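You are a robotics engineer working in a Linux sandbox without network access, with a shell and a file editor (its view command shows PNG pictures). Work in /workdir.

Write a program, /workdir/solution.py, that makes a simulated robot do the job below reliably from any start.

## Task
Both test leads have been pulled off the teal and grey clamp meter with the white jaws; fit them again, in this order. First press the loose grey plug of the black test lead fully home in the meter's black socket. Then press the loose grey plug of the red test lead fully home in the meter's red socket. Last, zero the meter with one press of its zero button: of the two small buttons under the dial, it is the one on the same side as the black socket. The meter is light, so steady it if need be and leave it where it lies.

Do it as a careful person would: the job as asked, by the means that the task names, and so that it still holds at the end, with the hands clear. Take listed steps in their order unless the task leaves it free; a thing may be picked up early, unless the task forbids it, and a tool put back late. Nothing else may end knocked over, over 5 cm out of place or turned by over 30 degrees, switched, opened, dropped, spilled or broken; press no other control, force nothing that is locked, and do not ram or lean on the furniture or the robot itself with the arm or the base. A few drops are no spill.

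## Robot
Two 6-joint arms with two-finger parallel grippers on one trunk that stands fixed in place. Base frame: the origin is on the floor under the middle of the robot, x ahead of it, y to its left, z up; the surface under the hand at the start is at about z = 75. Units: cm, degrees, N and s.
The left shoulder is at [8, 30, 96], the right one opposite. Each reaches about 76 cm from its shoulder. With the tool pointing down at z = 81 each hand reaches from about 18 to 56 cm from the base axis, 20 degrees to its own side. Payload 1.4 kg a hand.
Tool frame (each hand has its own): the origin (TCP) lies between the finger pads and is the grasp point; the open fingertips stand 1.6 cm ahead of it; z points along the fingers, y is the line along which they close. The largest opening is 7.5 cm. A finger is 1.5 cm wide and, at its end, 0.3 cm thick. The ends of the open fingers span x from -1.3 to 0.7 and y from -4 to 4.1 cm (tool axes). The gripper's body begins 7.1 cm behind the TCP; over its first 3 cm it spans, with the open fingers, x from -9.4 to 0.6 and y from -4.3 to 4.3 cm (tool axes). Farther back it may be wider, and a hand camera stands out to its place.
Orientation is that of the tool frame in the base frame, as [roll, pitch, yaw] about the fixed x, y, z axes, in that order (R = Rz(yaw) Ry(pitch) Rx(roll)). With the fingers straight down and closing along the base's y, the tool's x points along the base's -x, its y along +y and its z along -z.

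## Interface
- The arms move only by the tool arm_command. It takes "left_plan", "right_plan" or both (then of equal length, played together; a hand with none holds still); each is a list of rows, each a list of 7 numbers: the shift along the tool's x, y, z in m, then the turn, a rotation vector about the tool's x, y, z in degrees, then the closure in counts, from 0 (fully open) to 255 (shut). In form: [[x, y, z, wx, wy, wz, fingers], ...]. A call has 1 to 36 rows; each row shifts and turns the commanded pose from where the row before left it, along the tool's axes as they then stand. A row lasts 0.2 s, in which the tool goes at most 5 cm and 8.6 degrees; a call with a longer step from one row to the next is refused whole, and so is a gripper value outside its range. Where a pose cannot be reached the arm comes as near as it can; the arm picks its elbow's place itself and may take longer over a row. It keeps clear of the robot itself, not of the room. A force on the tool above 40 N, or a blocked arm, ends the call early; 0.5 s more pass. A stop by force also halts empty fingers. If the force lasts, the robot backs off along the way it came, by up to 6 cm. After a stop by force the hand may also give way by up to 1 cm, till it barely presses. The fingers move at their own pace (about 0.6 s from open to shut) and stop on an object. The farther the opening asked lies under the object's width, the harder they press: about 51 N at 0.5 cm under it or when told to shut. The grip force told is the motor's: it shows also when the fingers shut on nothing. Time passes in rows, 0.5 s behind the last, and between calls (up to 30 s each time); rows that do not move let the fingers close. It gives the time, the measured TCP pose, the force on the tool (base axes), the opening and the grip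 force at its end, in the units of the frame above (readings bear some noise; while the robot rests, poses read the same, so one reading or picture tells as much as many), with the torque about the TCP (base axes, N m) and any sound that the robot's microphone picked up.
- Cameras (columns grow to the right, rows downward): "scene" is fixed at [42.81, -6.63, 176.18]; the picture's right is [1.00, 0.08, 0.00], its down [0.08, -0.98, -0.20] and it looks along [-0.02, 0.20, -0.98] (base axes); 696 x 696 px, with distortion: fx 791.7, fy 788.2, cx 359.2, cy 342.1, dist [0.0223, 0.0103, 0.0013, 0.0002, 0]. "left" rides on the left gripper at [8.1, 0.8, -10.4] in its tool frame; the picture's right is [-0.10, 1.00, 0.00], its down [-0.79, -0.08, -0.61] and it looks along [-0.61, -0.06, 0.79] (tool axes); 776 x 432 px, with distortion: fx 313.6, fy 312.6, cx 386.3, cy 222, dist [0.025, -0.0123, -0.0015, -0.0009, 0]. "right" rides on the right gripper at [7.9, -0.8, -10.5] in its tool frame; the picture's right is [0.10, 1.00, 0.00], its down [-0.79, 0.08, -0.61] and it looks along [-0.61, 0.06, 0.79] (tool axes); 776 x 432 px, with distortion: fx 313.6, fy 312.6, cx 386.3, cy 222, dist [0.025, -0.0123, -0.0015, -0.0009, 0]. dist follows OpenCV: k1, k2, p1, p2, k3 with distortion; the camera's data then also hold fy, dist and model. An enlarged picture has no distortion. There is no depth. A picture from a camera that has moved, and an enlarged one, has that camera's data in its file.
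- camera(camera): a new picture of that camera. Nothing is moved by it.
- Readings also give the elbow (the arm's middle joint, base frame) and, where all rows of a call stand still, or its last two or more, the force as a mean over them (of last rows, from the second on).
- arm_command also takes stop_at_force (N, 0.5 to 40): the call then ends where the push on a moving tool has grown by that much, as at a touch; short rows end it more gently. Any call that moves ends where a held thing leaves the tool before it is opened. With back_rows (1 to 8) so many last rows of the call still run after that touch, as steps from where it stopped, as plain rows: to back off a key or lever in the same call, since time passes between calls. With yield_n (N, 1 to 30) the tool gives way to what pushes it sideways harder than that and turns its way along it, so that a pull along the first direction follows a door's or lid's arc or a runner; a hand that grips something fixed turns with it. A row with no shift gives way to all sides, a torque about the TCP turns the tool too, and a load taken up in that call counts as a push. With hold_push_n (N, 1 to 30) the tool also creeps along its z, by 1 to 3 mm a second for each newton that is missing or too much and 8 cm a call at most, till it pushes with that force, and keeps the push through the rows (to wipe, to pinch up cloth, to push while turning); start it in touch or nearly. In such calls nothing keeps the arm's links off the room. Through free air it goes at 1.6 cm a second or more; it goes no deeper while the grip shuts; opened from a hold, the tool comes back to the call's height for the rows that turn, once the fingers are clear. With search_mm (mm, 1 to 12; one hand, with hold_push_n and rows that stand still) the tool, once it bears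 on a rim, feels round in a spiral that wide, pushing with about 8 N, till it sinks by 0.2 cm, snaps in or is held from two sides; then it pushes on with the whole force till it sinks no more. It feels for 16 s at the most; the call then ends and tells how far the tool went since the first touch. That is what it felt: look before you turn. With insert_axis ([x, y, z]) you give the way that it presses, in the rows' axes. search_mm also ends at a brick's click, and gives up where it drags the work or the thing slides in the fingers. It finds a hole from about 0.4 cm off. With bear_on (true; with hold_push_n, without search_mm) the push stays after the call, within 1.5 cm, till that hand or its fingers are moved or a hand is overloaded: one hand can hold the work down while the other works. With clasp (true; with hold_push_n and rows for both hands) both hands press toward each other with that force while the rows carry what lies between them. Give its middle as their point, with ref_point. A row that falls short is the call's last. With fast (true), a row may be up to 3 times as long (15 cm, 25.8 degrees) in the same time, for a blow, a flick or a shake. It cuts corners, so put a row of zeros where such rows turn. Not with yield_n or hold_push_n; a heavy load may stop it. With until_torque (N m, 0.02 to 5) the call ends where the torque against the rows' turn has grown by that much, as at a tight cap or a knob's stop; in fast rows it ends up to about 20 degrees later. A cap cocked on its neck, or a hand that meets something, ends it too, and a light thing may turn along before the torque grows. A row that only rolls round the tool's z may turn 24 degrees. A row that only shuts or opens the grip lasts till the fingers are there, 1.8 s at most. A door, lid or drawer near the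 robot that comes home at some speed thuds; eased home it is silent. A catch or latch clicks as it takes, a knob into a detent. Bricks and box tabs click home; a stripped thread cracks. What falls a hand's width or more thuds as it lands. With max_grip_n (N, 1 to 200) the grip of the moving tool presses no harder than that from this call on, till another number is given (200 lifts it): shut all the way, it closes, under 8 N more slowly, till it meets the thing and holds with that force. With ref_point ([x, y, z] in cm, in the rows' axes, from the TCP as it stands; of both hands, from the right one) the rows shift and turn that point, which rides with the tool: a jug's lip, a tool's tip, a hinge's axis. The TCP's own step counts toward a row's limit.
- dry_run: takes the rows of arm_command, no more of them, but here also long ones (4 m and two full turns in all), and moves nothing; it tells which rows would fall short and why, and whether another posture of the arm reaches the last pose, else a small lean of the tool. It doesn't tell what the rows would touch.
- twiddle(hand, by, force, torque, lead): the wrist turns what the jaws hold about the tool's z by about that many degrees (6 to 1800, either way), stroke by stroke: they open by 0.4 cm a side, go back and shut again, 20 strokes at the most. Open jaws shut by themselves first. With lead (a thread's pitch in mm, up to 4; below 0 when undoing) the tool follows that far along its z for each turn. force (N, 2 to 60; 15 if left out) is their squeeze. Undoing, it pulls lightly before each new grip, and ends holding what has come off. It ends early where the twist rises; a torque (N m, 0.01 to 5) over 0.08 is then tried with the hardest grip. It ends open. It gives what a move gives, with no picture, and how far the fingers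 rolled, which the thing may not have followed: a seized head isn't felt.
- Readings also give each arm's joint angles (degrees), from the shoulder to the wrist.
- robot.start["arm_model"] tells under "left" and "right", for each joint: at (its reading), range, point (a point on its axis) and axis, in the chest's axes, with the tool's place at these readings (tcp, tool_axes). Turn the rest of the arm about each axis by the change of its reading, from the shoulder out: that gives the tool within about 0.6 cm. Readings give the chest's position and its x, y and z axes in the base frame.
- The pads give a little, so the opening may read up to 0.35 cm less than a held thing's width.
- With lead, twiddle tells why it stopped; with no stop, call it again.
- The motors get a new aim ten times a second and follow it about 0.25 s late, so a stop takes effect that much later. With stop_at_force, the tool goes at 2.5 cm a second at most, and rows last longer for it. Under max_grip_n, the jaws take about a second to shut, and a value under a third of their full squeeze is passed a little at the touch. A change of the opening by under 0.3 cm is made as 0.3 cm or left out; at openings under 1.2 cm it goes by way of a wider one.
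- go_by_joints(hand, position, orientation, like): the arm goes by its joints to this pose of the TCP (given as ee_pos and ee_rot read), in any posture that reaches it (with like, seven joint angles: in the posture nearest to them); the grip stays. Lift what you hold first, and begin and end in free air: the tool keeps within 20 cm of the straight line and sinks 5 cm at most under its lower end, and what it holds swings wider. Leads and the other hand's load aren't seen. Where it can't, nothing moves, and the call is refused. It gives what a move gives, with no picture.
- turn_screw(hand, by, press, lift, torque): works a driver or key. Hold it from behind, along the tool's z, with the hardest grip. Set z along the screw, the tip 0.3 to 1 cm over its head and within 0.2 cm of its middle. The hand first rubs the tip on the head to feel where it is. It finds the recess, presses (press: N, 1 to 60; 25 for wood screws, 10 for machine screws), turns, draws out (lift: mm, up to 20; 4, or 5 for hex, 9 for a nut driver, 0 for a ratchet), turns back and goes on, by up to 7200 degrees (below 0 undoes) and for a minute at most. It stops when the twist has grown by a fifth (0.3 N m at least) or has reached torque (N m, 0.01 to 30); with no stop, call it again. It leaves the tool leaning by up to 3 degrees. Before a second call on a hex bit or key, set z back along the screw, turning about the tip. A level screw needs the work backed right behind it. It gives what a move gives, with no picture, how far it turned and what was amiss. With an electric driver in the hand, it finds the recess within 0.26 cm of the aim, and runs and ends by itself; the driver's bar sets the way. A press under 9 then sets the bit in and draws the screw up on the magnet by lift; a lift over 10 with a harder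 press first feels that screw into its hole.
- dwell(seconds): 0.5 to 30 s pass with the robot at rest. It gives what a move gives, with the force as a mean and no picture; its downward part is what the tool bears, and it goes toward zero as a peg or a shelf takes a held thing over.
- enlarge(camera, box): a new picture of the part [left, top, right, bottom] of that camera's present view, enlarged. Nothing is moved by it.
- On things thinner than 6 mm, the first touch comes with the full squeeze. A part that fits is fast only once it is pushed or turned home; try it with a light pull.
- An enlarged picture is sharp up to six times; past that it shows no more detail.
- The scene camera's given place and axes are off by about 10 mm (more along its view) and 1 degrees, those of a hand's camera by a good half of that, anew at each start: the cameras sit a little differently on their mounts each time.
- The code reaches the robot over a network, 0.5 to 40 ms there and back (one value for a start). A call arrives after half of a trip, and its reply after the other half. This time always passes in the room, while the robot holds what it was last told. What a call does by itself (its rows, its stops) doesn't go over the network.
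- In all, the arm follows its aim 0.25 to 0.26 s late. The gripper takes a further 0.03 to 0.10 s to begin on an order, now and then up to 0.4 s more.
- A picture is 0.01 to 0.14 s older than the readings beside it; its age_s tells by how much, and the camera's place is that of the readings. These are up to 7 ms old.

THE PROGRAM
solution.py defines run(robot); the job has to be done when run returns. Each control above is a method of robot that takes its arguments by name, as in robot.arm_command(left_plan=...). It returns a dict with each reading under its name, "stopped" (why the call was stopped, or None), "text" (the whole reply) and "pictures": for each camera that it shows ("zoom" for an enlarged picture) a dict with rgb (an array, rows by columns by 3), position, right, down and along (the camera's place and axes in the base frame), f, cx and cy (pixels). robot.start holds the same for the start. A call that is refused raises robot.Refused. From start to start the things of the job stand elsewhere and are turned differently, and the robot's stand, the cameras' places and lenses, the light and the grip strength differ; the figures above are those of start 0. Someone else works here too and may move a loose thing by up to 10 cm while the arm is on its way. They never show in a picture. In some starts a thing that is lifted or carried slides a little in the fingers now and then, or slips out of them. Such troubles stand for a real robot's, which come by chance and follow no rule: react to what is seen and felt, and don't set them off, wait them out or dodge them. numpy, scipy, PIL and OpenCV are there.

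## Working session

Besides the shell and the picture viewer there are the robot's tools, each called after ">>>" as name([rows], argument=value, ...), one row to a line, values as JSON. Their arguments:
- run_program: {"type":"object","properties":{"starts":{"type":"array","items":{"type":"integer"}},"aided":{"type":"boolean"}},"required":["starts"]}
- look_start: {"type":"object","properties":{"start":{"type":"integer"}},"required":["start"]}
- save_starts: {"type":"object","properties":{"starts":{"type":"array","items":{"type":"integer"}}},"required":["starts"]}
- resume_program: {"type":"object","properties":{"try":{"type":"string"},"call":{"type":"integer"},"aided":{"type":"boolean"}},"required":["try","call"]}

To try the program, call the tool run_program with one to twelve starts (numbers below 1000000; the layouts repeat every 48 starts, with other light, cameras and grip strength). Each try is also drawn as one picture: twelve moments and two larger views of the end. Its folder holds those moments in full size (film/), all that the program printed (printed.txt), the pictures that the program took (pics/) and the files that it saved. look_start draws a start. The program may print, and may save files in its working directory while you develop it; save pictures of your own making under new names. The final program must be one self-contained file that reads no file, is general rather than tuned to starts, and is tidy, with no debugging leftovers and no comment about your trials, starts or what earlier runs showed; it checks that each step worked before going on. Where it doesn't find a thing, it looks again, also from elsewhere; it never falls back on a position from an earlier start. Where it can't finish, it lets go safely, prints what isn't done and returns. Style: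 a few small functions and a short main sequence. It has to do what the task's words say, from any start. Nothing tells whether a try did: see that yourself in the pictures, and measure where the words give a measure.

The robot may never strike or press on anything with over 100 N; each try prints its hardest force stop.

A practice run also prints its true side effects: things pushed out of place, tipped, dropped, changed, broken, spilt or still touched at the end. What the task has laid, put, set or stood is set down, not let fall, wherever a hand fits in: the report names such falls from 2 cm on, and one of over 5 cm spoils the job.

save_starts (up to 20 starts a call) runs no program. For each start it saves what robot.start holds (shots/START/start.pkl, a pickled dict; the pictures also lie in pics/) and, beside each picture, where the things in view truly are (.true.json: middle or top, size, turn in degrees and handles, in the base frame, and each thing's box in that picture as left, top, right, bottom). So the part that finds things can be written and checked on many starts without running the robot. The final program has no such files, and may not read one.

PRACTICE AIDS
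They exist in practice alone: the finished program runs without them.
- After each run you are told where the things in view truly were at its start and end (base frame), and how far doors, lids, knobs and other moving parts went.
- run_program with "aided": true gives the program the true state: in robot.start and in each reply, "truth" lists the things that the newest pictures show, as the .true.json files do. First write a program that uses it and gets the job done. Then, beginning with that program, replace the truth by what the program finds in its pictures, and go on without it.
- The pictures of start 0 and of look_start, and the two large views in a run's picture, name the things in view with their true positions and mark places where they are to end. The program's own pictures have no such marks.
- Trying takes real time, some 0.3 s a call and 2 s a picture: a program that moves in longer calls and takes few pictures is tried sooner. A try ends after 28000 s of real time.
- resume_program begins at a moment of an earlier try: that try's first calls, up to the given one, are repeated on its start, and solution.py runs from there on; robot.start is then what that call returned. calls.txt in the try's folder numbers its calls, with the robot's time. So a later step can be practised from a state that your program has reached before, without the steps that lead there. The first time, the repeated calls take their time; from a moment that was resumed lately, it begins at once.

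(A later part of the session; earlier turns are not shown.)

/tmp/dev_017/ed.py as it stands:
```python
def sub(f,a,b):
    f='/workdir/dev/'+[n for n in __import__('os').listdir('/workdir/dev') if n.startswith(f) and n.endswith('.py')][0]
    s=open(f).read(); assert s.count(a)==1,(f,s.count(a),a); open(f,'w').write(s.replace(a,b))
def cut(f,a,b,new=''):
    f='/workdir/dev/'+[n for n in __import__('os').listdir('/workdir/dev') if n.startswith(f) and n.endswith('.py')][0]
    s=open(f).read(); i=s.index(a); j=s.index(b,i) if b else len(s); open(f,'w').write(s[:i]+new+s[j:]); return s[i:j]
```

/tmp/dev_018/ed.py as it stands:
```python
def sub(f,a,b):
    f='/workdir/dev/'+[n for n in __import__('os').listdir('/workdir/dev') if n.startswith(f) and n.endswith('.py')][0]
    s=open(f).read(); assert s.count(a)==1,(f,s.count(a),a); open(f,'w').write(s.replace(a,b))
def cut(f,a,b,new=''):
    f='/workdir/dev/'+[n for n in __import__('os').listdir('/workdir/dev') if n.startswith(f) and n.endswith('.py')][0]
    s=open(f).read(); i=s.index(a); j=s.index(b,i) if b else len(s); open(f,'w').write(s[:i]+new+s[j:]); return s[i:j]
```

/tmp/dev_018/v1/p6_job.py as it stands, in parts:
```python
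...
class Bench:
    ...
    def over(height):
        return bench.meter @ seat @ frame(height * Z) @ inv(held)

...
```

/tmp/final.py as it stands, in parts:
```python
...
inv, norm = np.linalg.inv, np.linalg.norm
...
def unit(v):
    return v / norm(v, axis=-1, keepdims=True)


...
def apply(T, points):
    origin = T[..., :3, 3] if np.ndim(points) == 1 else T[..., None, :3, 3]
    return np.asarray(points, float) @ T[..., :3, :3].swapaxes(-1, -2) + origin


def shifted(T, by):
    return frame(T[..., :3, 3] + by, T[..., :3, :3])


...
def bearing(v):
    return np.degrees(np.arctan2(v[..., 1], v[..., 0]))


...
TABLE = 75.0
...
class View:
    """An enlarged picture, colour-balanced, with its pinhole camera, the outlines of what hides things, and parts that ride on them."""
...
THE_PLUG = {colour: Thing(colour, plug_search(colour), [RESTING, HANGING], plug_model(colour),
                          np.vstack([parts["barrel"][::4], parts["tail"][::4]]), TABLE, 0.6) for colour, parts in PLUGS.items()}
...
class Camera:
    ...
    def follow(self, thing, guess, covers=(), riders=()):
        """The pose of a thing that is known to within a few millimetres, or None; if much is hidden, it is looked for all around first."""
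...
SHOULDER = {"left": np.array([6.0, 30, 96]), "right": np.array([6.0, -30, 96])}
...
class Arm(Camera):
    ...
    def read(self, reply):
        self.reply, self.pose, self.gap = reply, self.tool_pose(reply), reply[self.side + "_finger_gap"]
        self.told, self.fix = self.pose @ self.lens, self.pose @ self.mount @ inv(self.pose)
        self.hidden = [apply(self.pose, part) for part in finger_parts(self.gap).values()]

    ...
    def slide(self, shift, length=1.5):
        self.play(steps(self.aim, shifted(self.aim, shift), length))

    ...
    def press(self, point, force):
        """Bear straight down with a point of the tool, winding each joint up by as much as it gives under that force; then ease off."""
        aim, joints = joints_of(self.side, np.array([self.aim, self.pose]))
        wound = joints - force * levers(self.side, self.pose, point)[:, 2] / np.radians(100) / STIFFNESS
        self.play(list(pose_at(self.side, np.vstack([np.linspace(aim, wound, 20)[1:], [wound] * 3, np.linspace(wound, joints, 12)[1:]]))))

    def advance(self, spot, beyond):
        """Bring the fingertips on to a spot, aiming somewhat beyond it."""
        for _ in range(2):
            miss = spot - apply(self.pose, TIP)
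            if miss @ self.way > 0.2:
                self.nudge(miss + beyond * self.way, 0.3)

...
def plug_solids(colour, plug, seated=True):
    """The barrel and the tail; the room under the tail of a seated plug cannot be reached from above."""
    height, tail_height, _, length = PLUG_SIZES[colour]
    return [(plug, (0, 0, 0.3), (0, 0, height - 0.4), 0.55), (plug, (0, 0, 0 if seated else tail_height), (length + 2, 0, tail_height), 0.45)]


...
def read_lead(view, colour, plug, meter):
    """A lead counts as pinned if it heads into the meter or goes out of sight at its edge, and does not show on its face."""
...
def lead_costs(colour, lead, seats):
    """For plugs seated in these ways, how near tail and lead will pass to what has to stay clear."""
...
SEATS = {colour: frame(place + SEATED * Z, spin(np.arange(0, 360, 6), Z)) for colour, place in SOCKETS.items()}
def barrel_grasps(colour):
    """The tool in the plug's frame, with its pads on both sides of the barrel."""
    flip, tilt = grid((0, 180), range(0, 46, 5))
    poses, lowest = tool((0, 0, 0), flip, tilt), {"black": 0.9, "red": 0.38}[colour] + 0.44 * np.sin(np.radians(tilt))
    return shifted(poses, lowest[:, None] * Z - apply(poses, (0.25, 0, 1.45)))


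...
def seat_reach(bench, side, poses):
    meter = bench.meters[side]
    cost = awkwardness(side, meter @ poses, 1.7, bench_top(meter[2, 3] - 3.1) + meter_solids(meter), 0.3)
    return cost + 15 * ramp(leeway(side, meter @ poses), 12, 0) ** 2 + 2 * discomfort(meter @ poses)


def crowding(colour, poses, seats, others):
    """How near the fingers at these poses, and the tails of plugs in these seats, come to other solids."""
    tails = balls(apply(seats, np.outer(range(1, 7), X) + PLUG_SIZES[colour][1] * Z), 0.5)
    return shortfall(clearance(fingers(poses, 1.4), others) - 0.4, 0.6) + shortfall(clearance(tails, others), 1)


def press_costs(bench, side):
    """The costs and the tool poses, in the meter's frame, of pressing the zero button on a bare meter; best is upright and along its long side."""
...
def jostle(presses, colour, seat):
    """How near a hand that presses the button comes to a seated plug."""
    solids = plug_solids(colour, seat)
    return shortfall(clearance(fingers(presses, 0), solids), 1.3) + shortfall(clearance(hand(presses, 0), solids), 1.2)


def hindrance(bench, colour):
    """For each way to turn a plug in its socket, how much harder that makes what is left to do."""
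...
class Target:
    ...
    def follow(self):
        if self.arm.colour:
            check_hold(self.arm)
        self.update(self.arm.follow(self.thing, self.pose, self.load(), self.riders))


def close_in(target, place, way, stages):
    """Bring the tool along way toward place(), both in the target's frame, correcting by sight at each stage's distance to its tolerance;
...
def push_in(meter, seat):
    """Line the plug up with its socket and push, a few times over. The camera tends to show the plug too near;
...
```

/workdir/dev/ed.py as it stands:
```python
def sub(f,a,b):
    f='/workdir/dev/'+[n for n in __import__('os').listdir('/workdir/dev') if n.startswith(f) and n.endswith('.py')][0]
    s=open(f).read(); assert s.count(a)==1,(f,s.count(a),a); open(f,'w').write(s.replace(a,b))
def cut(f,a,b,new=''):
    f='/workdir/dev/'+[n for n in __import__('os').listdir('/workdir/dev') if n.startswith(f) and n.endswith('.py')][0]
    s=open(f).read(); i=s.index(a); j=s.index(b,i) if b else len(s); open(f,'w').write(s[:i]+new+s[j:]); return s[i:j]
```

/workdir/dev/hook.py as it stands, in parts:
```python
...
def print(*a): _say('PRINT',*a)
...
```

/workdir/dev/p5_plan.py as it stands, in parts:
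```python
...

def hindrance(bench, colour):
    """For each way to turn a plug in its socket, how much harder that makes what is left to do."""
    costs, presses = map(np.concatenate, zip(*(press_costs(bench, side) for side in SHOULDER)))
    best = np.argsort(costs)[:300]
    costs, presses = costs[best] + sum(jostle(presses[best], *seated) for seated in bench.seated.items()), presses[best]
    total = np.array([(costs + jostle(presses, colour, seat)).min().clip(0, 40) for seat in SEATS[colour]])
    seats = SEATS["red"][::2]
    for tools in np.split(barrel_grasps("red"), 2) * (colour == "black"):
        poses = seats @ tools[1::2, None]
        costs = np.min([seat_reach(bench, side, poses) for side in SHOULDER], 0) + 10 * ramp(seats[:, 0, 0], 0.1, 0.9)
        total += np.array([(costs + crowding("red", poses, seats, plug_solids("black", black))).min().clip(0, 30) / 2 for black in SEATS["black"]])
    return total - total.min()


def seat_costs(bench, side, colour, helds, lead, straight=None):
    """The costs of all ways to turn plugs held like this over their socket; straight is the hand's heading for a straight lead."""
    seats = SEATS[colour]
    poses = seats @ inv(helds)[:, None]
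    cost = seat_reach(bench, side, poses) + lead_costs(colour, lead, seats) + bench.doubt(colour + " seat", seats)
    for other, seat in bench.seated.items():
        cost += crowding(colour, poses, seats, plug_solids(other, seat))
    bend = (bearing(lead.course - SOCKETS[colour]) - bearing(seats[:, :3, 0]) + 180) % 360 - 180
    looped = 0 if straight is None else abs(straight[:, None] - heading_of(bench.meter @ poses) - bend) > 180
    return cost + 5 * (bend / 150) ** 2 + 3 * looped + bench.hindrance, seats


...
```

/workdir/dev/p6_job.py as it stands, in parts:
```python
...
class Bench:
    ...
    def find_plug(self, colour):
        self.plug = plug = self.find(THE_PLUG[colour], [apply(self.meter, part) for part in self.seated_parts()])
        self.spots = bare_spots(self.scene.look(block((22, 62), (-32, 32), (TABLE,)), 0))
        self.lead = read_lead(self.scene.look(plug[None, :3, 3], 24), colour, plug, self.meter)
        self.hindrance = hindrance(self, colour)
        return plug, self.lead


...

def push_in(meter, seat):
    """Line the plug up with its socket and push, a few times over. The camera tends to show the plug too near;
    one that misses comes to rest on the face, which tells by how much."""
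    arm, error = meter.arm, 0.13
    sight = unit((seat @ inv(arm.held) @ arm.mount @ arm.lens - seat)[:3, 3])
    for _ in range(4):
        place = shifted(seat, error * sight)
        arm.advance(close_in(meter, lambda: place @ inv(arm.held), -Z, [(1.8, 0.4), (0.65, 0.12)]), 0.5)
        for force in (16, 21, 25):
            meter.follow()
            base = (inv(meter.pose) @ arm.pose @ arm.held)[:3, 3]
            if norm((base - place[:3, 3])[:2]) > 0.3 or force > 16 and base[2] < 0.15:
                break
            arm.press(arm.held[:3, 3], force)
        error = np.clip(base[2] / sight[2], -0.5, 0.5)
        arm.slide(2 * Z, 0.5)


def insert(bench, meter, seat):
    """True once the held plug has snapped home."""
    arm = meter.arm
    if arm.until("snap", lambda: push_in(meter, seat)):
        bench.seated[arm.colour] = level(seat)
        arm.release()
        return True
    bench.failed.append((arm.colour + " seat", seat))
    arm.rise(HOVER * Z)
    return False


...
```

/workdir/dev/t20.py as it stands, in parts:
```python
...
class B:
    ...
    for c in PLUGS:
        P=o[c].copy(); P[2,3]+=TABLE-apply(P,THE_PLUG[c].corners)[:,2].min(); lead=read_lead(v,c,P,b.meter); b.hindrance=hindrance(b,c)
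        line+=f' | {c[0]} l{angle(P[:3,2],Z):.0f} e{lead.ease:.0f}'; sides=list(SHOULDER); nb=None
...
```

View /workdir/viz/a.png

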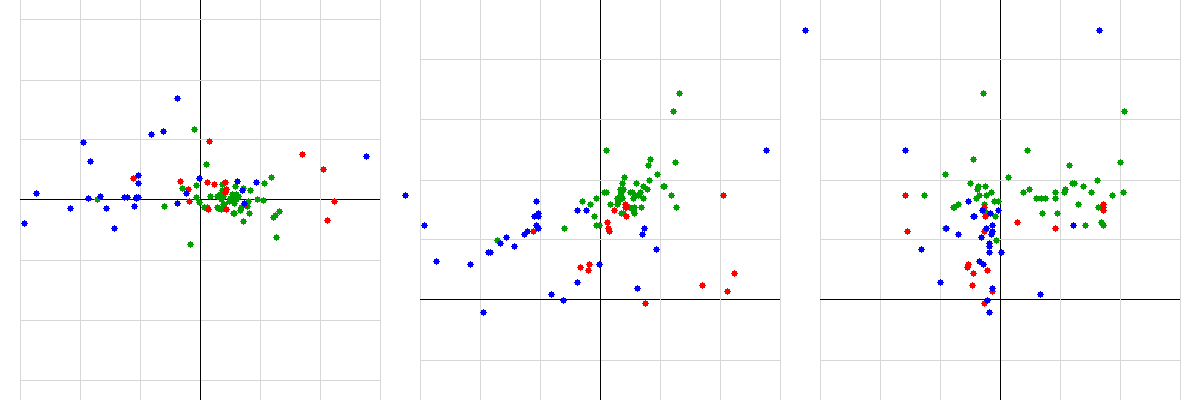

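```bash
cd /workdir; cat >> dev/t46.py <<'E'
for o in ('snap','fail','skip'):
    for first in (True,False):
        R=np.array([r[3:7] for r in rows if r[0]==o and (r[7] in('','16'))==first]).reshape(-1,4)
        S=np.column_stack([np.sqrt(1-R[:,3]**2),0*R[:,3],R[:,3]])
        print(o,first,np.sort(norm(np.cross(R[:,:3]-0.32*Z,S),axis=1)*100).round().astype(int).tolist())
R=np.array([r[3:7] for r in rows if r[0]!='fail']); S=np.column_stack([np.sqrt(1-R[:,3]**2),0*R[:,3],R[:,3]]); k=norm(np.cross(R[:,:3]-0.32*Z,S),axis=1)<.12
e=((R[:,:3]-.32*Z)*S).sum(1)
for lo,hi in ((0,.42),(.42,.5),(.5,.7),(.7,1)): m=k&(R[:,3]>lo)&(R[:,3]<=hi); print(lo,hi,m.sum(),np.median(e[m]).round(2),e[m].std().round(2))
E
python3 dev/t46.py 022 024 028 030 | tail -10; awk '$1>=84 && $1<=91' runs/030_start36/log.txt | sed -E 's/  */ /g' | cut -c1-140
```

```text
snap True [2, 2, 2, 2, 3, 3, 3, 3, 3, 3, 3, 3, 4, 4, 4, 4, 4, 4, 4, 4, 4, 4, 5, 5, 5, 5, 5, 5, 5, 6, 6, 6, 6, 7, 7, 7, 7, 7, 7, 8, 8, 9, 10, 10, 11, 11, 15, 17, 18, 22, 24, 25]
snap False [2, 3, 4, 8, 9, 9, 9, 13]
fail True [6, 7, 7, 8, 8, 8, 9, 10, 11, 17, 18, 18, 22, 36, 40, 41, 46]
fail False [13]
skip True [2, 3, 3, 3, 4, 4, 4, 5, 5, 6, 6, 7, 9, 9, 11, 12, 14, 15, 16, 19, 20, 23, 23, 25, 26, 31, 32, 34, 40]
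skip False []
0 0.42 11 0.1 0.17
0.42 0.5 27 -0.05 0.23
0.5 0.7 12 0.06 0.05
0.7 1 18 0.09 0.1
 84 105.3 move r 3 [ 32.58 -10.48 76.61] h-34 t32 r-2 lag [-0.27 -0.16 -0.29] F [ 0.3 -0.5 1.2] gap 0.98 lee5
 84 105.3 TAKEN 0.98
 85 106.5 move r 3 [ 33.41 -10.24 78.97] h-34 t31 r-3 lag [0.3 0.26 0.55] F [-2.5 -3.1 -1.9] gap 0.98 lee9
 86 106.5 fit right red [ 33.74 -10.68 77.12] z[-0.08 0.11 0.99] h141 0.88 68 moved [-0.05 -0.07 0. ] 5
 87 107.9 move r 4 [32.21 -9.38 83.46] h-34 t31 r-3 lag [0.1 0.33 0.54] F [ 1.3 -1.4 -2.7] gap 0.98 lee8
 88 107.9 fit right red [32.53 -9.81 81.57] z[-0.07 0.12 0.99] h142 0.92 70 moved [ 0. 0.02 -0.04] 0
 89 113.6 move r 25 [52.19 -8.7 85.64] h95 t23 r-1 lag [ 0.39 0.01 -0.3 ] F [-4.3 -1.1 0. ] gap 0.98 lee8
 90 113.6 fit right meter [51.45 -5.7 77.63] z[0.1 0.05 0.99] h91 0.78 187 moved [ 0.06 1.16 -1.04] 7
 91 113.6 fit right red [52.25 -8.37 83.73] z[-0.01 0.02 1. ] h-91 0.78 60 moved [-0.01 0.09 0.04] 1
 91 113.6 PRINT Starting this step again: the socket is out of reach with this grasp.
 91 113.6 BEGIN lay_down
```

```bash
cd /workdir; cat > /tmp/e.py <<'E'
exec(open('/workdir/dev/ed.py').read())
cut('p6_','def push_in','def insert','''def push_in(meter, seat):
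    """Line the plug up with its socket and push, a few times over. The camera tells poorly how near the plug is,
    so it is pushed if it shows in line with the socket; one that misses comes to rest on the face, which tells the camera's error."""
    arm, error = meter.arm, 0.09
    sight = unit((seat @ inv(arm.held) @ arm.mount @ arm.lens - seat)[:3, 3])
    for _ in range(4):
        place = shifted(seat, error * sight)
        arm.advance(close_in(meter, lambda: place @ inv(arm.held), -Z, [(1.8, 0.4), (0.65, 0.12)]), 0.5)
        for force, tolerance in (17, 0.27), (22, 0.16), (26, 0.16):
            meter.follow()
            base = (inv(meter.pose) @ arm.pose @ arm.held)[:3, 3]
            if norm(np.cross(base - seat[:3, 3] - 0.12 * Z, sight)) > tolerance:
                break
            arm.press(arm.held[:3, 3], force)
        error = np.clip(base[2] / sight[2], -0.5, 0.5) if base[2] < 0.2 else 0.1 - error
        arm.slide(2 * Z, 0.5)


''')
cut('p5_','def hindrance','def seat_costs','''def hindrance(bench, colour, lead):
    """For each way to turn a plug in its socket, how much harder that makes what is left to do."""
    costs, presses = map(np.concatenate, zip(*(press_costs(bench, side) for side in SHOULDER)))
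    best = np.argsort(costs)[:300]
    costs, presses = costs[best] + sum(jostle(presses[best], *seated) for seated in bench.seated.items()), presses[best]
    total = np.array([(costs + jostle(presses, colour, seat)).min().clip(0, 40) for seat in SEATS[colour]])
    if colour == "black":
        seats, by_flip = SEATS["red"][::2], []
        for tools in np.split(barrel_grasps("red"), 2):
            poses = seats @ tools[:-1, None]
            costs = np.min([seat_reach(bench, side, poses) for side in SHOULDER], 0) + lead_costs("red", lead, seats)
            by_flip.append([np.sort(costs + crowding("red", poses, seats, plug_solids("black", black)), None)[:5].mean() for black in SEATS["black"]])
        total += np.clip(by_flip, 0, 30).mean(0) + np.clip(np.min(by_flip, 0) - 15, 0, 60)
    return total - total.min()


''')
sub('p6_','hindrance(self, colour)','hindrance(self, colour, self.lead)')
E
python3 /tmp/e.py; sed -i 's/hindrance(b,c)/hindrance(b,c,lead)/' dev/t20.py; cat > dev/t47.py <<'E'
exec(open('/workdir/dev/t20.py').read().split('for s in map')[0])
for s in map(int,sys.argv[1:]):
    q,cast,o=S[s]; v=View(q,cast,np.eye(4)); b=B(o['meter']); P=o['black'].copy(); P[2,3]+=TABLE-apply(P,THE_PLUG['black'].corners)[:,2].min(); lead=read_lead(v,'black',P,b.meter)
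    t=time.time(); print(s,b.meter[:2,3],bearing(b.meter[:3,0]).round(),hindrance(b,'black',lead)[::3].round(),time.time()-t)
E
python3 dev/t47.py 45 36 10 39;  (python3 dev/t20.py 36 45 39 > /tmp/a.txt &  python3 dev/t20.py 10 40 47 > /tmp/b.txt; wait); cat /tmp/a.txt /tmp/b.txt
```

```text
45 [54.2  -7.48] 92.0 [37. 14.  4.  1.  0.  0.  0.  0.  0.  9. 48. 59. 59. 59. 59. 59. 59. 60. 61.  8.] 2.3489937782287598
36 [52.84 -4.19] 91.0 [42. 12.  3.  1.  0.  0.  0.  0.  0.  0. 10. 38. 76. 76. 76. 76. 77. 77. 77. 13.] 2.362215757369995
10 [64.6   1.39] -180.0 [47.  8.  2.  0.  0.  0.  0.  0.  2.  2.  2.  3. 44. 44. 44. 44. 44. 44. 44. 49.] 2.323794364929199
39 [51.81  0.51] 126.0 [41.  9.  1.  0.  0.  0.  0.  0.  0.  0.  1. 23. 68. 74. 74. 74. 74. 74. 74. 11.] 2.443695545196533
36 | b l20 e-129 14 l seat t42 r0 seat 13 y174 t47 L1 | r l0 e29 17 r seat t35 r0 seat 14 y180 t33 L0 | z 2 r t18 4s
45 | b l0 e-145 45 l lay  t-0 r0 seat 126 y138 t5 L0 | r l0 e-64 14 r seat t40 r0 seat 13 y168 t35 L0 | z 3 r t22 9s
39 | b l0 e-126 46 l lay  t-0 r0 seat 121 y90 t2 L0 | r l0 e-163 32 l seat t25 r0 seat 26 y0 t27 L12 | z 2 l t12 16s
10 | b l0 e26 45 l lay  t10 r0 seat 127 y84 t10 L0 | r l0 e98 23 l seat t45 r0 seat 21 y-48 t46 L7 | z 9 l t40 15s
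40 | b l20 e130 PIN24/-10 27 l hand t-9 r0 M14 f0 seat 9 y66 t36 L4 | r l20 e70 31 r seat t25 r20 seat 26 y6 t25 L14 | z 8 r t25 16s
47 | b l0 e-28 4 r seat t30 r0 seat 3 y174 t30 L1 | r l20 e23 37 r seat t20 r20 seat 22 y-168 t19 L0 | z 7 r t12 9s
```

```bash
cd /workdir; wc -l dev/p*.py; cat dev/p5_plan.py
```

```text
  100 dev/p1_geom.py
   56 dev/p2_shapes.py
  427 dev/p3_vision.py
  247 dev/p4_arm.py
  348 dev/p5_plan.py
  430 dev/p6_job.py
 1608 total


# ---------------------------------------------------------------- room for the hands

HOPELESS = 100.0


def bench_top(height=TABLE):
    return [(np.eye(4), (-100, -200, 0), (200, 200, height), 0)]


def meter_solids(meter):
    """The case, the jaws, the trigger and the dial."""
    return [(meter, (-1.8, -2.5, -2.6), (13.8, 2.5, -0.5), 0.5), (meter, (14, -1.9, -1.8), (21.4, 1.9, -1.3), 0.5),
            (meter, (8.5, 0, -3), (15, 5, -0.5), 0), (meter, (5, -1.5, 0), (8, 1.5, 0.6), 0)]


def plug_solids(colour, plug, seated=True):
    """The barrel and the tail; the room under the tail of a seated plug cannot be reached from above."""
    height, tail_height, _, length = PLUG_SIZES[colour]
    return [(plug, (0, 0, 0.3), (0, 0, height - 0.4), 0.55), (plug, (0, 0, 0 if seated else tail_height), (length + 2, 0, tail_height), 0.45)]


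def underside(colour, plug):
    return apply(plug, PLUGS[colour]["barrel"])[..., 2].min(-1)


def fingers(T, gap):
    """Points on the fingers of a tool at T, as balls."""
    ends = [np.linspace(part[:4], part[4:], 5).reshape(-1, 2, 2, 3) for part in finger_parts(gap).values()]
    return balls(apply(T, np.vstack([np.linspace(end[:, 0], end[:, 1], 6).reshape(-1, 3) for end in ends])))


def hand(T, gap):
    """Balls that fill the rest of the hand: the fingers' carriages, the body, the motor and the camera."""
    parts = np.vstack([grid((-3.4, -0.8), (-gap / 2 - 0.8, gap / 2 + 0.8), (-4.8,), (1.5,)).T, grid((-7.2, -4.4, -1.6), (-2.3, 2.3), (-9.3,), (2.8,)).T,
                       [(-4.4, 0, -13.5, 4), (3.5, 0, -12, 1.5), (8.4, 0, -11.2, 2.2)]])
    return balls(apply(T, parts[:, :3]), parts[:, 3])


def limb(side, T, gap):
    """Balls that fill the hand and the arm."""
    elbow, bend, wrist = np.moveaxis(skeleton(side, joints_of(side, T)), -2, 0)
    middles = np.stack([wrist, *np.linspace(bend, elbow, 5), *np.linspace(elbow, SHOULDER[side], 4)[1:3]], -2)
    return np.concatenate([hand(T, gap), balls(middles, (6, 6, 4.5, 4.5, 5.5, 6.5, 6, 5))], -2)


def shortfall(have, want):
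    """A cost that grows from 0, at what is wanted, to hopeless where nothing is left."""
    return HOPELESS * (have <= 0) + 10 * ramp(have, want, 0) ** 2


def awkwardness(side, poses, gap, solids, room):
    """How near tool poses, and the way down to them, bring the arm to its limits and the hand to solids."""
    cost = shortfall(np.minimum(leeway(side, poses), leeway(side, shifted(poses, HOVER * Z)) + 3), 14)
    ok = cost < HOPELESS
    if ok.any():
        cost[ok] += shortfall(clearance(fingers(poses[ok], gap), solids), room) + shortfall(clearance(hand(poses[ok], gap), solids), 1.2)
    return cost


def discomfort(poses):
    """A hand that leans far sees the bench poorly."""
    return ((np.degrees(np.arcsin(np.clip(-poses[..., 2, 0], -1, 1))) - 12) / 18) ** 2


def cheapest(costs, *stacks):
    best = np.unravel_index(costs.argmin(), costs.shape)
    return costs[best], *(np.broadcast_to(stack, (*costs.shape, 4, 4))[best] for stack in stacks)


def first_clear(costs, rooms, clear, *stacks):
    """The cheapest choice for two arms that passes the test; those like one that fails, or with no more room, cost more."""
    costs = costs + np.zeros_like(rooms)
    for _ in range(30):
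        cost, *choice = cheapest(costs, *stacks)
        if cost >= HOPELESS or clear is None or clear(*choice):
            return cost, *choice
        failed = costs.argmin()
        costs += 3 * (rooms < rooms.flat[failed] + 0.7) + 3 * (norm((stacks[-1] - choice[-1])[..., :3, 3], axis=-1) < 0.01)
    return HOPELESS, *choice


# ---------------------------------------------------------------- leads

class Lead(NamedTuple):
    """In the meter's frame: where a lead stays put and where it heads for, its length up to there if pinned, the turn that straightens it,
    and whether the other lead lies across it near its plug."""
    anchor: np.ndarray
    course: np.ndarray
    free: float
    ease: float
    crossed: bool


def read_lead(view, colour, plug, meter):
    """A lead counts as pinned if it heads into the meter or goes out of sight at its edge, and does not show on its face."""
    points, shows = trace_lead(view, colour, plug)
    near = np.vstack([apply(plug, (0.7, 0, PLUG_SIZES[colour][1])), points[:9]])
    crossed = (colours(view.sample(view.project(np.linspace(near[:-1], near[1:], 24))))[RIVAL[colour]] > 0.6).any()
    points, plug = apply(inv(meter), points) * [1, 1, 0] - 1.55 * Z, inv(meter) @ plug
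    onward = points + (points - points[np.maximum(np.arange(len(points)) - 3, 0)])
    gaps, gaps_onward = (clearance(balls(course[:, None]), meter_solids(np.eye(4))) for course in (points, onward))
    lengths, first = LEAD_STEP * np.arange(len(points)), np.append(gaps[:-1] < 0.5, True).argmax()
    spare, there = lengths - norm(points - SOCKETS[colour], axis=1), slice(first, first + 10)
    lost = gaps_onward[first] < -0.6 or ((shows < 0.25) & (gaps < 0.3))[there].any() or gaps[-1] < 1.3 and first + 4 > len(points)
    pinned = lost and ((shows > 0.5) & (gaps < -0.9))[there].sum() < 4 and spare[first] < 22
    last = first if pinned else np.append(spare[:-1] > 12, True).argmax()
    chords = np.unwrap([bearing(plug[:3, 0]), *bearing(points[:last + 1] - plug[:3, 3]), bearing(points[last] - SOCKETS[colour])], period=360)
    course = points[last] + 8 * pinned * unit(plug[:3, 3] - points[last]) * [1, 1, 0]
    return Lead(points[last], course, lengths[last] if pinned else np.inf, chords[-1] - chords[0], crossed and not pinned)


def first_lift(plug, lead):
    """Up, no farther than a short, pinned lead allows; toward the lead, or away from it to get out from under the other one."""
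    return min(3.2, 0.5 + 0.3 * lead.free) * Z + (-3.2 if lead.crossed else 1.2) * plug[:3, 0] * [1, 1, 0]


def lacking(colour, lead):
    """By how much a pinned lead is too short for its plug to be brought to the socket."""
    return norm((lead.anchor - SOCKETS[colour])[:2]) + 12 - lead.free


def lead_costs(colour, lead, seats):
    """For plugs seated in these ways, how near tail and lead will pass to what has to stay clear."""
    _, tail_height, _, length = PLUG_SIZES[colour]
    tails, share = apply(seats, block(np.linspace(1, length, 5), (0,), (tail_height,))), np.linspace(0, 1, 30)[:, None]
    ends = tails[:, -1:]
    curves = (1 - share) ** 2 * ends + 2 * share * (1 - share) * (ends + 8 * seats[:, None, :3, 0]) + share ** 2 * lead.course
    trails = np.concatenate([tails, curves], 1)
    keep_clear = [(curves, SOCKETS[colour]), (trails, ZERO)] + [(trails, SOCKETS["red"])] * (colour == "black")
    return 10 * ramp(seats[:, 0, 0], 0.1, 0.9) + sum(1.5 * shortfall(norm((points - place)[..., :2], axis=-1).min(1) + 0.1, 3.2) for points, place in keep_clear)


# ---------------------------------------------------------------- choosing grasps

class Grasp(NamedTuple):
    """The tool's pose in the plug's frame as the fingers begin to shut and once they have, and what follows on the grasp."""
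    cost: float
    side: str
    opening: float
    tool: np.ndarray
    shut: np.ndarray
    way: np.ndarray
    sequel: str


SEATS = {colour: frame(place + SEATED * Z, spin(np.arange(0, 360, 6), Z)) for colour, place in SOCKETS.items()}


def barrel_grasps(colour):
    """The tool in the plug's frame, with its pads on both sides of the barrel."""
    flip, tilt = grid((0, 180), range(0, 46, 5))
    poses, lowest = tool((0, 0, 0), flip, tilt), {"black": 0.9, "red": 0.38}[colour] + 0.44 * np.sin(np.radians(tilt))
    return shifted(poses, lowest[:, None] * Z - apply(poses, (0.25, 0, 1.45)))


def rod_grasps(plug, rod):
    """The tool in the plug's frame, from about above, with its pads on both sides of a round part that lies along the rod's x,
    and how far the fingertips reach past that part's middle."""
    up = (plug @ rod)[2, :3]
    roll, flip, tilt, depth = grid(range(-30, 31, 10), (0, 180), range(-10, 41, 10), (0.25, 0.6))
    poses = tool((0, 0, 0), flip, tilt)
    poses = shifted(poses, (0.4 * abs(np.sin(np.radians(tilt))) - depth)[:, None] * Z - apply(poses, np.outer(0.2 + 0.1 * np.sign(tilt), X)[:, None] + 1.45 * Z)[:, 0])
    return rod @ frame(R=spin(roll - np.degrees(np.arctan2(up[1], up[2])), X)) @ poses, depth


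def seat_reach(bench, side, poses):
    meter = bench.meters[side]
    cost = awkwardness(side, meter @ poses, 1.7, bench_top(meter[2, 3] - 3.1) + meter_solids(meter), 0.3)
    return cost + 15 * ramp(leeway(side, meter @ poses), 12, 0) ** 2 + 2 * discomfort(meter @ poses)


def crowding(colour, poses, seats, others):
    """How near the fingers at these poses, and the tails of plugs in these seats, come to other solids."""
    tails = balls(apply(seats, np.outer(range(1, 7), X) + PLUG_SIZES[colour][1] * Z), 0.5)
    return shortfall(clearance(fingers(poses, 1.4), others) - 0.4, 0.6) + shortfall(clearance(tails, others), 1)


def press_costs(bench, side):
    """The costs and the tool poses, in the meter's frame, of pressing the zero button on a bare meter; best is upright and along its long side."""
    meter, aside = bench.meters[side], (0, 0.45, -0.3)[sum(name == "press" for name, _ in bench.failed) % 3]
    heading, tilt, roll = grid(range(0, 360, 12), range(10, 61, 7), (-24, -12, 0, 12, 24))
    presses = tool(ZERO + aside * Y, heading, tilt, roll) @ frame(-TIP)
    costs = awkwardness(side, meter @ presses, 0, bench_top(meter[2, 3] - 3.1) + meter_solids(meter)[1:], 1.3)
    return costs + (tilt / 16) ** 2 + (roll / 12) ** 2 + 1.5 * presses[:, 1, 1] ** 2, presses


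def jostle(presses, colour, seat):
    """How near a hand that presses the button comes to a seated plug."""
    solids = plug_solids(colour, seat)
    return shortfall(clearance(fingers(presses, 0), solids), 1.3) + shortfall(clearance(hand(presses, 0), solids), 1.2)


def hindrance(bench, colour, lead):
    """For each way to turn a plug in its socket, how much harder that makes what is left to do."""
    costs, presses = map(np.concatenate, zip(*(press_costs(bench, side) for side in SHOULDER)))
    best = np.argsort(costs)[:300]
    costs, presses = costs[best] + sum(jostle(presses[best], *seated) for seated in bench.seated.items()), presses[best]
    total = np.array([(costs + jostle(presses, colour, seat)).min().clip(0, 40) for seat in SEATS[colour]])
    if colour == "black":
        seats, by_flip = SEATS["red"][::2], []
        for tools in np.split(barrel_grasps("red"), 2):
            poses = seats @ tools[:-1, None]
            costs = np.min([seat_reach(bench, side, poses) for side in SHOULDER], 0) + lead_costs("red", lead, seats)
            by_flip.append([np.sort(costs + crowding("red", poses, seats, plug_solids("black", black)), None)[:5].mean() for black in SEATS["black"]])
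        total += np.clip(by_flip, 0, 30).mean(0) + np.clip(np.min(by_flip, 0) - 15, 0, 60)
    return total - total.min()


def seat_costs(bench, side, colour, helds, lead, straight=None):
    """The costs of all ways to turn plugs held like this over their socket; straight is the hand's heading for a straight lead."""
    seats = SEATS[colour]
    poses = seats @ inv(helds)[:, None]
    cost = seat_reach(bench, side, poses) + lead_costs(colour, lead, seats) + bench.doubt(colour + " seat", seats)
    for other, seat in bench.seated.items():
        cost += crowding(colour, poses, seats, plug_solids(other, seat))
    bend = (bearing(lead.course - SOCKETS[colour]) - bearing(seats[:, :3, 0]) + 180) % 360 - 180
    looped = 0 if straight is None else abs(straight[:, None] - heading_of(bench.meter @ poses) - bend) > 180
    return cost + 5 * (bend / 150) ** 2 + 3 * looped + bench.hindrance, seats


def choose_meeting(bench, giver, colour, held, lead, clear=None):
    """Where to hold up a plug by its tail for the other hand: the cost, the plug's pose, and that hand's grasp."""
    taker, takes, holder = OTHER[giver], barrel_grasps(colour), inv(held)
    sights = balls(np.linspace(apply(takes, (8, 0, -10.4)) + 2.3 * Z, Z, 30, axis=1))
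    take_costs = (seat_costs(bench, taker, colour, inv(takes), lead)[0].min(1) + shortfall(apart(hand(takes, 2.2), hand(holder, 0.7)), 1.5)
                  + 5 * ramp(apart(sights, np.vstack([fingers(holder, 0.7), hand(holder, 0.7)])), 1.0, 0.2)
                  + shortfall(np.minimum(*(apart(fingers(takes, gap), fingers(holder, 1.2)) for gap in (1, 2.2))) - 0.35, 0.8))
    x, y, yaw, roll, pitch = grid((30, 37), (-12, 0, 12), range(0, 360, 15), range(-75, 76, 15), (-30, -15, 0, 15))
    plugs = frame(np.column_stack([x, y, np.full_like(x, TABLE + 14)]), spin(yaw, Z) @ spin(pitch, Y) @ spin(roll, X))
    span = apply(bench.meter, lead.anchor) - plugs[:, :3, 3]
    base = shortfall(leeway(giver, plugs @ holder), 25) + norm(span, axis=1) / 12 + (angle(span, plugs[:, :3, 0]) / 120) ** 2 + bench.doubt("meeting", plugs)
    options = []
    for k in np.argsort(take_costs)[:6]:
        cost = base + take_costs[k] + sum(shortfall(leeway(taker, plugs @ frame(height * Z) @ takes[k]), 25) for height in (0, 8)) / 2
        best = np.argsort(cost)[:150]
        limbs = limb(giver, plugs[best] @ holder, 0.7), limb(taker, plugs[best] @ takes[k], 2.2)
        ways_in = limb(taker, shifted(plugs[best] @ frame(8 * Z) @ takes[k], (5 * np.sign(SHOULDER[taker][1]) * Y + Z) * np.arange(3)[:, None, None]), 2.2)
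        room = np.min([apart(limbs[0][:, -8:], limbs[1]), apart(limbs[0], limbs[1][:, -8:]), apart(limbs[0], ways_in).min(0) - 3], 0)
        cost = cost[best] + shortfall(room, 7) + sum(shortfall(clearance(part, bench_top()) - 3, 5) for part in limbs)
        options.append((cost, room, plugs[best], takes[k, None]))
    costs, rooms, plugs, takes = map(np.array, zip(*options))
    return first_clear(costs, rooms, clear, plugs, takes)


def direct_grasps(bench, side, colour, plug, lead, solids):
    """Grasps by the barrel, from which the plug can be seated; the closing pads may set a leaning plug straighter."""
    shuts, pivot = barrel_grasps(colour), 0.4 * PLUG_SIZES[colour][0] * Z
    later = seat_costs(bench, side, colour, inv(shuts), lead, heading_of(plug @ shuts) + lead.ease)[0].min(1)
    for roll in (0, 10, 20, 28):
        righting, opening = frame(pivot, spin(-np.sign(plug[2, 1]) * roll, X)) @ frame(-pivot), 2.6 + roll / 40
        poses = plug @ righting @ shuts
        costs = awkwardness(side, poses, opening, solids + bench_top(underside(colour, plug)), 0.35) + discomfort(poses) / 2 + roll / 4
        for cost, after, shut in zip(costs, later, shuts):
            yield Grasp(cost + min(after, 45), side, opening, righting @ shut, shut, -righting[:3, 2], "seat" if after < 45 else "lay down")


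def indirect_grasps(bench, side, colour, plug, lead, solids):
    """Grasps by the tail, for handing the plug over, and across the barrel, for laying it down elsewhere."""
    height, tail_height, neck, _ = PLUG_SIZES[colour]
    for rod, opening in (frame((neck + 0.9, 0, tail_height)), 1.9), (frame(0.5 * height * Z, spin(-90, Y)), 2.4):
        tools, depths = rod_grasps(plug, rod)
        costs = awkwardness(side, plug @ tools, opening, solids + bench_top(underside(colour, plug) - 0.2), 0.4) + discomfort(plug @ tools) / 2
        costs += shortfall(clearance(fingers(tools, opening), plug_solids(colour, np.eye(4), seated=False)), 0.35) + 5 * (depths < 0.5)
        for k in np.argsort(costs)[:8]:
            after = 12 + choose_meeting(bench, side, colour, inv(tools[k]), lead)[0] if rod[0, 3] and costs[k] < HOPELESS else 50
            way = inv(plug)[:3, :3] @ (tools[k][:3, 1] @ plug[2, :3] * (plug @ tools[k])[:3, 1] - Z)
            yield Grasp(costs[k] + min(after, 50), side, opening, tools[k], tools[k], unit(way), "hand over" if after < 50 else "lay down")


def grasps(bench, colour, plugs, lead):
    """The ways to take a plug, best first; plugs tells where it lies for each arm that may take it."""
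    found = []
    for kind in (direct_grasps, indirect_grasps):
        if all(grasp.cost > 18 for grasp in found):
            found += [grasp._replace(cost=grasp.cost + bench.doubt(colour + side, grasp.tool)) for side, plug in plugs.items()
                      for grasp in kind(bench, side, colour, plug, lead, bench.solids(bench.meters[side])) if grasp.cost < HOPELESS]
    return sorted(found, key=lambda grasp: grasp.cost)


def hold_costs(bench, side, near):
    """The costs and the poses, in the meter's frame, of grips across the meter's case or its jaws, best near this place along it."""
    x, flip, tilt = grid((0, 2, 4, 6, 16.8), (0, 180), range(0, 41, 8))
    holds = tool(np.column_stack([x, 0 * x, -1.9 - 0.3 * (x > 15)]), flip, tilt) @ frame(0.4 * X - TIP)
    cost = awkwardness(side, bench.meter @ holds, 7.5, bench_top() + bench.solids(bench.meter), 0.6)
    return cost + abs(x - near) / 3 + discomfort(bench.meter @ holds) + bench.doubt("hold", holds), holds


def choose_pull(bench, side, colour, held, plug, lead, clear=None):
    """For drawing a pinned lead out: the other hand's grip on the meter, this hand's pose meanwhile, and its shift."""
    end, anchor = apply(plug, PLUGS[colour]["lead"][:32].mean(0)), apply(bench.meter, lead.anchor)
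    heading, tilt, roll = grid(heading_of(plug @ inv(held)) + np.arange(-60, 61, 20), range(0, 46, 15), range(-45, 46, 15))
    waits = tool((0, 0, 0), heading, tilt, roll)
    waits = shifted(waits, end - apply(waits @ held @ inv(plug), end))
    wait_costs = awkwardness(side, waits, 1, bench_top() + bench.solids(bench.meter), 1.5) + degrees_between(waits, plug @ inv(held)) / 30
    wait_costs += shortfall(underside(colour, waits @ held) - TABLE + 0.5, 1.5)
    veer, rise = grid(range(-75, 76, 25), (20, 35, 55))
    shifts = anchor + spin(bearing(end - anchor) + veer, Z) @ spin(rise, -Y) @ X * (lead.free + lacking(colour, lead) + 5) - end
    ends = shifted(waits[:, None], shifts)
    pull_costs = wait_costs[:, None] + shortfall(leeway(side, ends), 14) + abs(veer) / 25 + rise / 20 + shortfall(30 - abs(ends[..., 1, 3]), 8)
    costs, holds = hold_costs(bench, OTHER[side], lead.anchor[0])
    best, limbs = np.argsort(costs)[:20], (limb(side, waits[:, None], 1), limb(side, ends, 1))
    helpers = limb(OTHER[side], shifted(bench.meter @ holds[best, None], np.outer((0, HOVER), Z)), 7.5)
    rooms = np.array([np.minimum(apart(limbs[0], np.vstack(helper)), apart(limbs[1], helper[0])) for helper in helpers])
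    return first_clear(costs[best, None, None] + pull_costs + shortfall(rooms + 2, 9), rooms, clear, holds[best, None, None], waits[:, None], frame(shifts))


def choose_puller(bench, colour, plug, lead):
    """The side that should take a plug with a pinned lead, so that the other can steady the meter."""
    def cost(side):
        ways = grasps(bench, colour, {side: shifted(plug, bench.arms[side].drift)}, lead)
        return ways[0].cost + choose_pull(bench, side, colour, inv(ways[0].shut), shifted(plug, first_lift(plug, lead)), lead)[0] if ways else np.inf
    return min(SHOULDER, key=cost)


def choose_haul(bench, side):
    """The cost, the grip on the meter and the meter's new pose, for sliding it all or most of the way back to where it lay."""
    (costs, holds), shares = hold_costs(bench, side, 6), np.array([1, 0.8, 0.5])
    goals = between(level(bench.meter), level(bench.home), shares)[:, None]
    return cheapest(costs + shortfall(leeway(side, shifted(goals @ holds, bench.arms[side].drift)), 14) + 40 * (1 - shares[:, None]), holds, goals)


def choose_rest(bench, arm):
    """The tool's pose for standing its plug on a bare spot, as upright as it can, and handy for a new grasp once the lead has turned it back."""
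    here, lead, takes = arm.pose @ arm.held, bench.lead, barrel_grasps(arm.colour)
    retakes = frame(bench.spots, spin(bearing(bench.plug[:3, 0]), Z))[:, None] @ takes
    later = np.min([shortfall(leeway(side, shifted(retakes, other.drift)) - 6, 14) + seat_costs(bench, side, arm.colour, inv(takes), lead)[0].min(1)
                    for side, other in bench.arms.items()], (0, 2))
    taut = np.maximum(norm(bench.spots - apply(bench.meter, lead.anchor), axis=1) - lead.free - 2, 0)
    spot_costs = later.clip(0, 40) / 2 + norm(bench.spots - bench.plug[:3, 3], axis=1) / 3 + 5 * taut
    best = np.argsort(spot_costs)[:30]
    poses = tool(bench.spots[best, None] + arm.drift, *grid(heading_of(arm.pose) + np.arange(-90, 91, 30), range(-15, 46, 10), range(-45, 46, 15)))
    lowest = np.minimum(apply(poses @ arm.held, THE_PLUG[arm.colour].corners)[..., 2].min(-1), apply(poses, TIP)[..., 2] - 0.5)
    poses = shifted(poses, (TABLE + 1.5 - lowest)[..., None] * Z)
    plugs = poses @ arm.held
    cost = (spot_costs[best, None] + angle(plugs[..., :3, 2], Z) / 6 + degrees_between(plugs, here) / 40 + bench.doubt("rest", poses)).ravel()
    poses = poses.reshape(-1, 4, 4)
    best = np.argsort(cost + shortfall(leeway(arm.side, poses), 14))[:400]
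    return cheapest(cost[best] + awkwardness(arm.side, poses[best], 2, bench_top() + bench.solids(bench.meters[arm.side]), 1.5), poses[best])[1]


def choose_press(bench, side):
    """Cost and tool pose, in the meter's frame, of the best way to put the shut fingertips on the zero button."""
    costs, presses = press_costs(bench, side)
    for colour, seat in bench.seated.items():
        costs = costs + jostle(presses, colour, seat)
    return cheapest(costs + bench.doubt("press", presses), presses)
```

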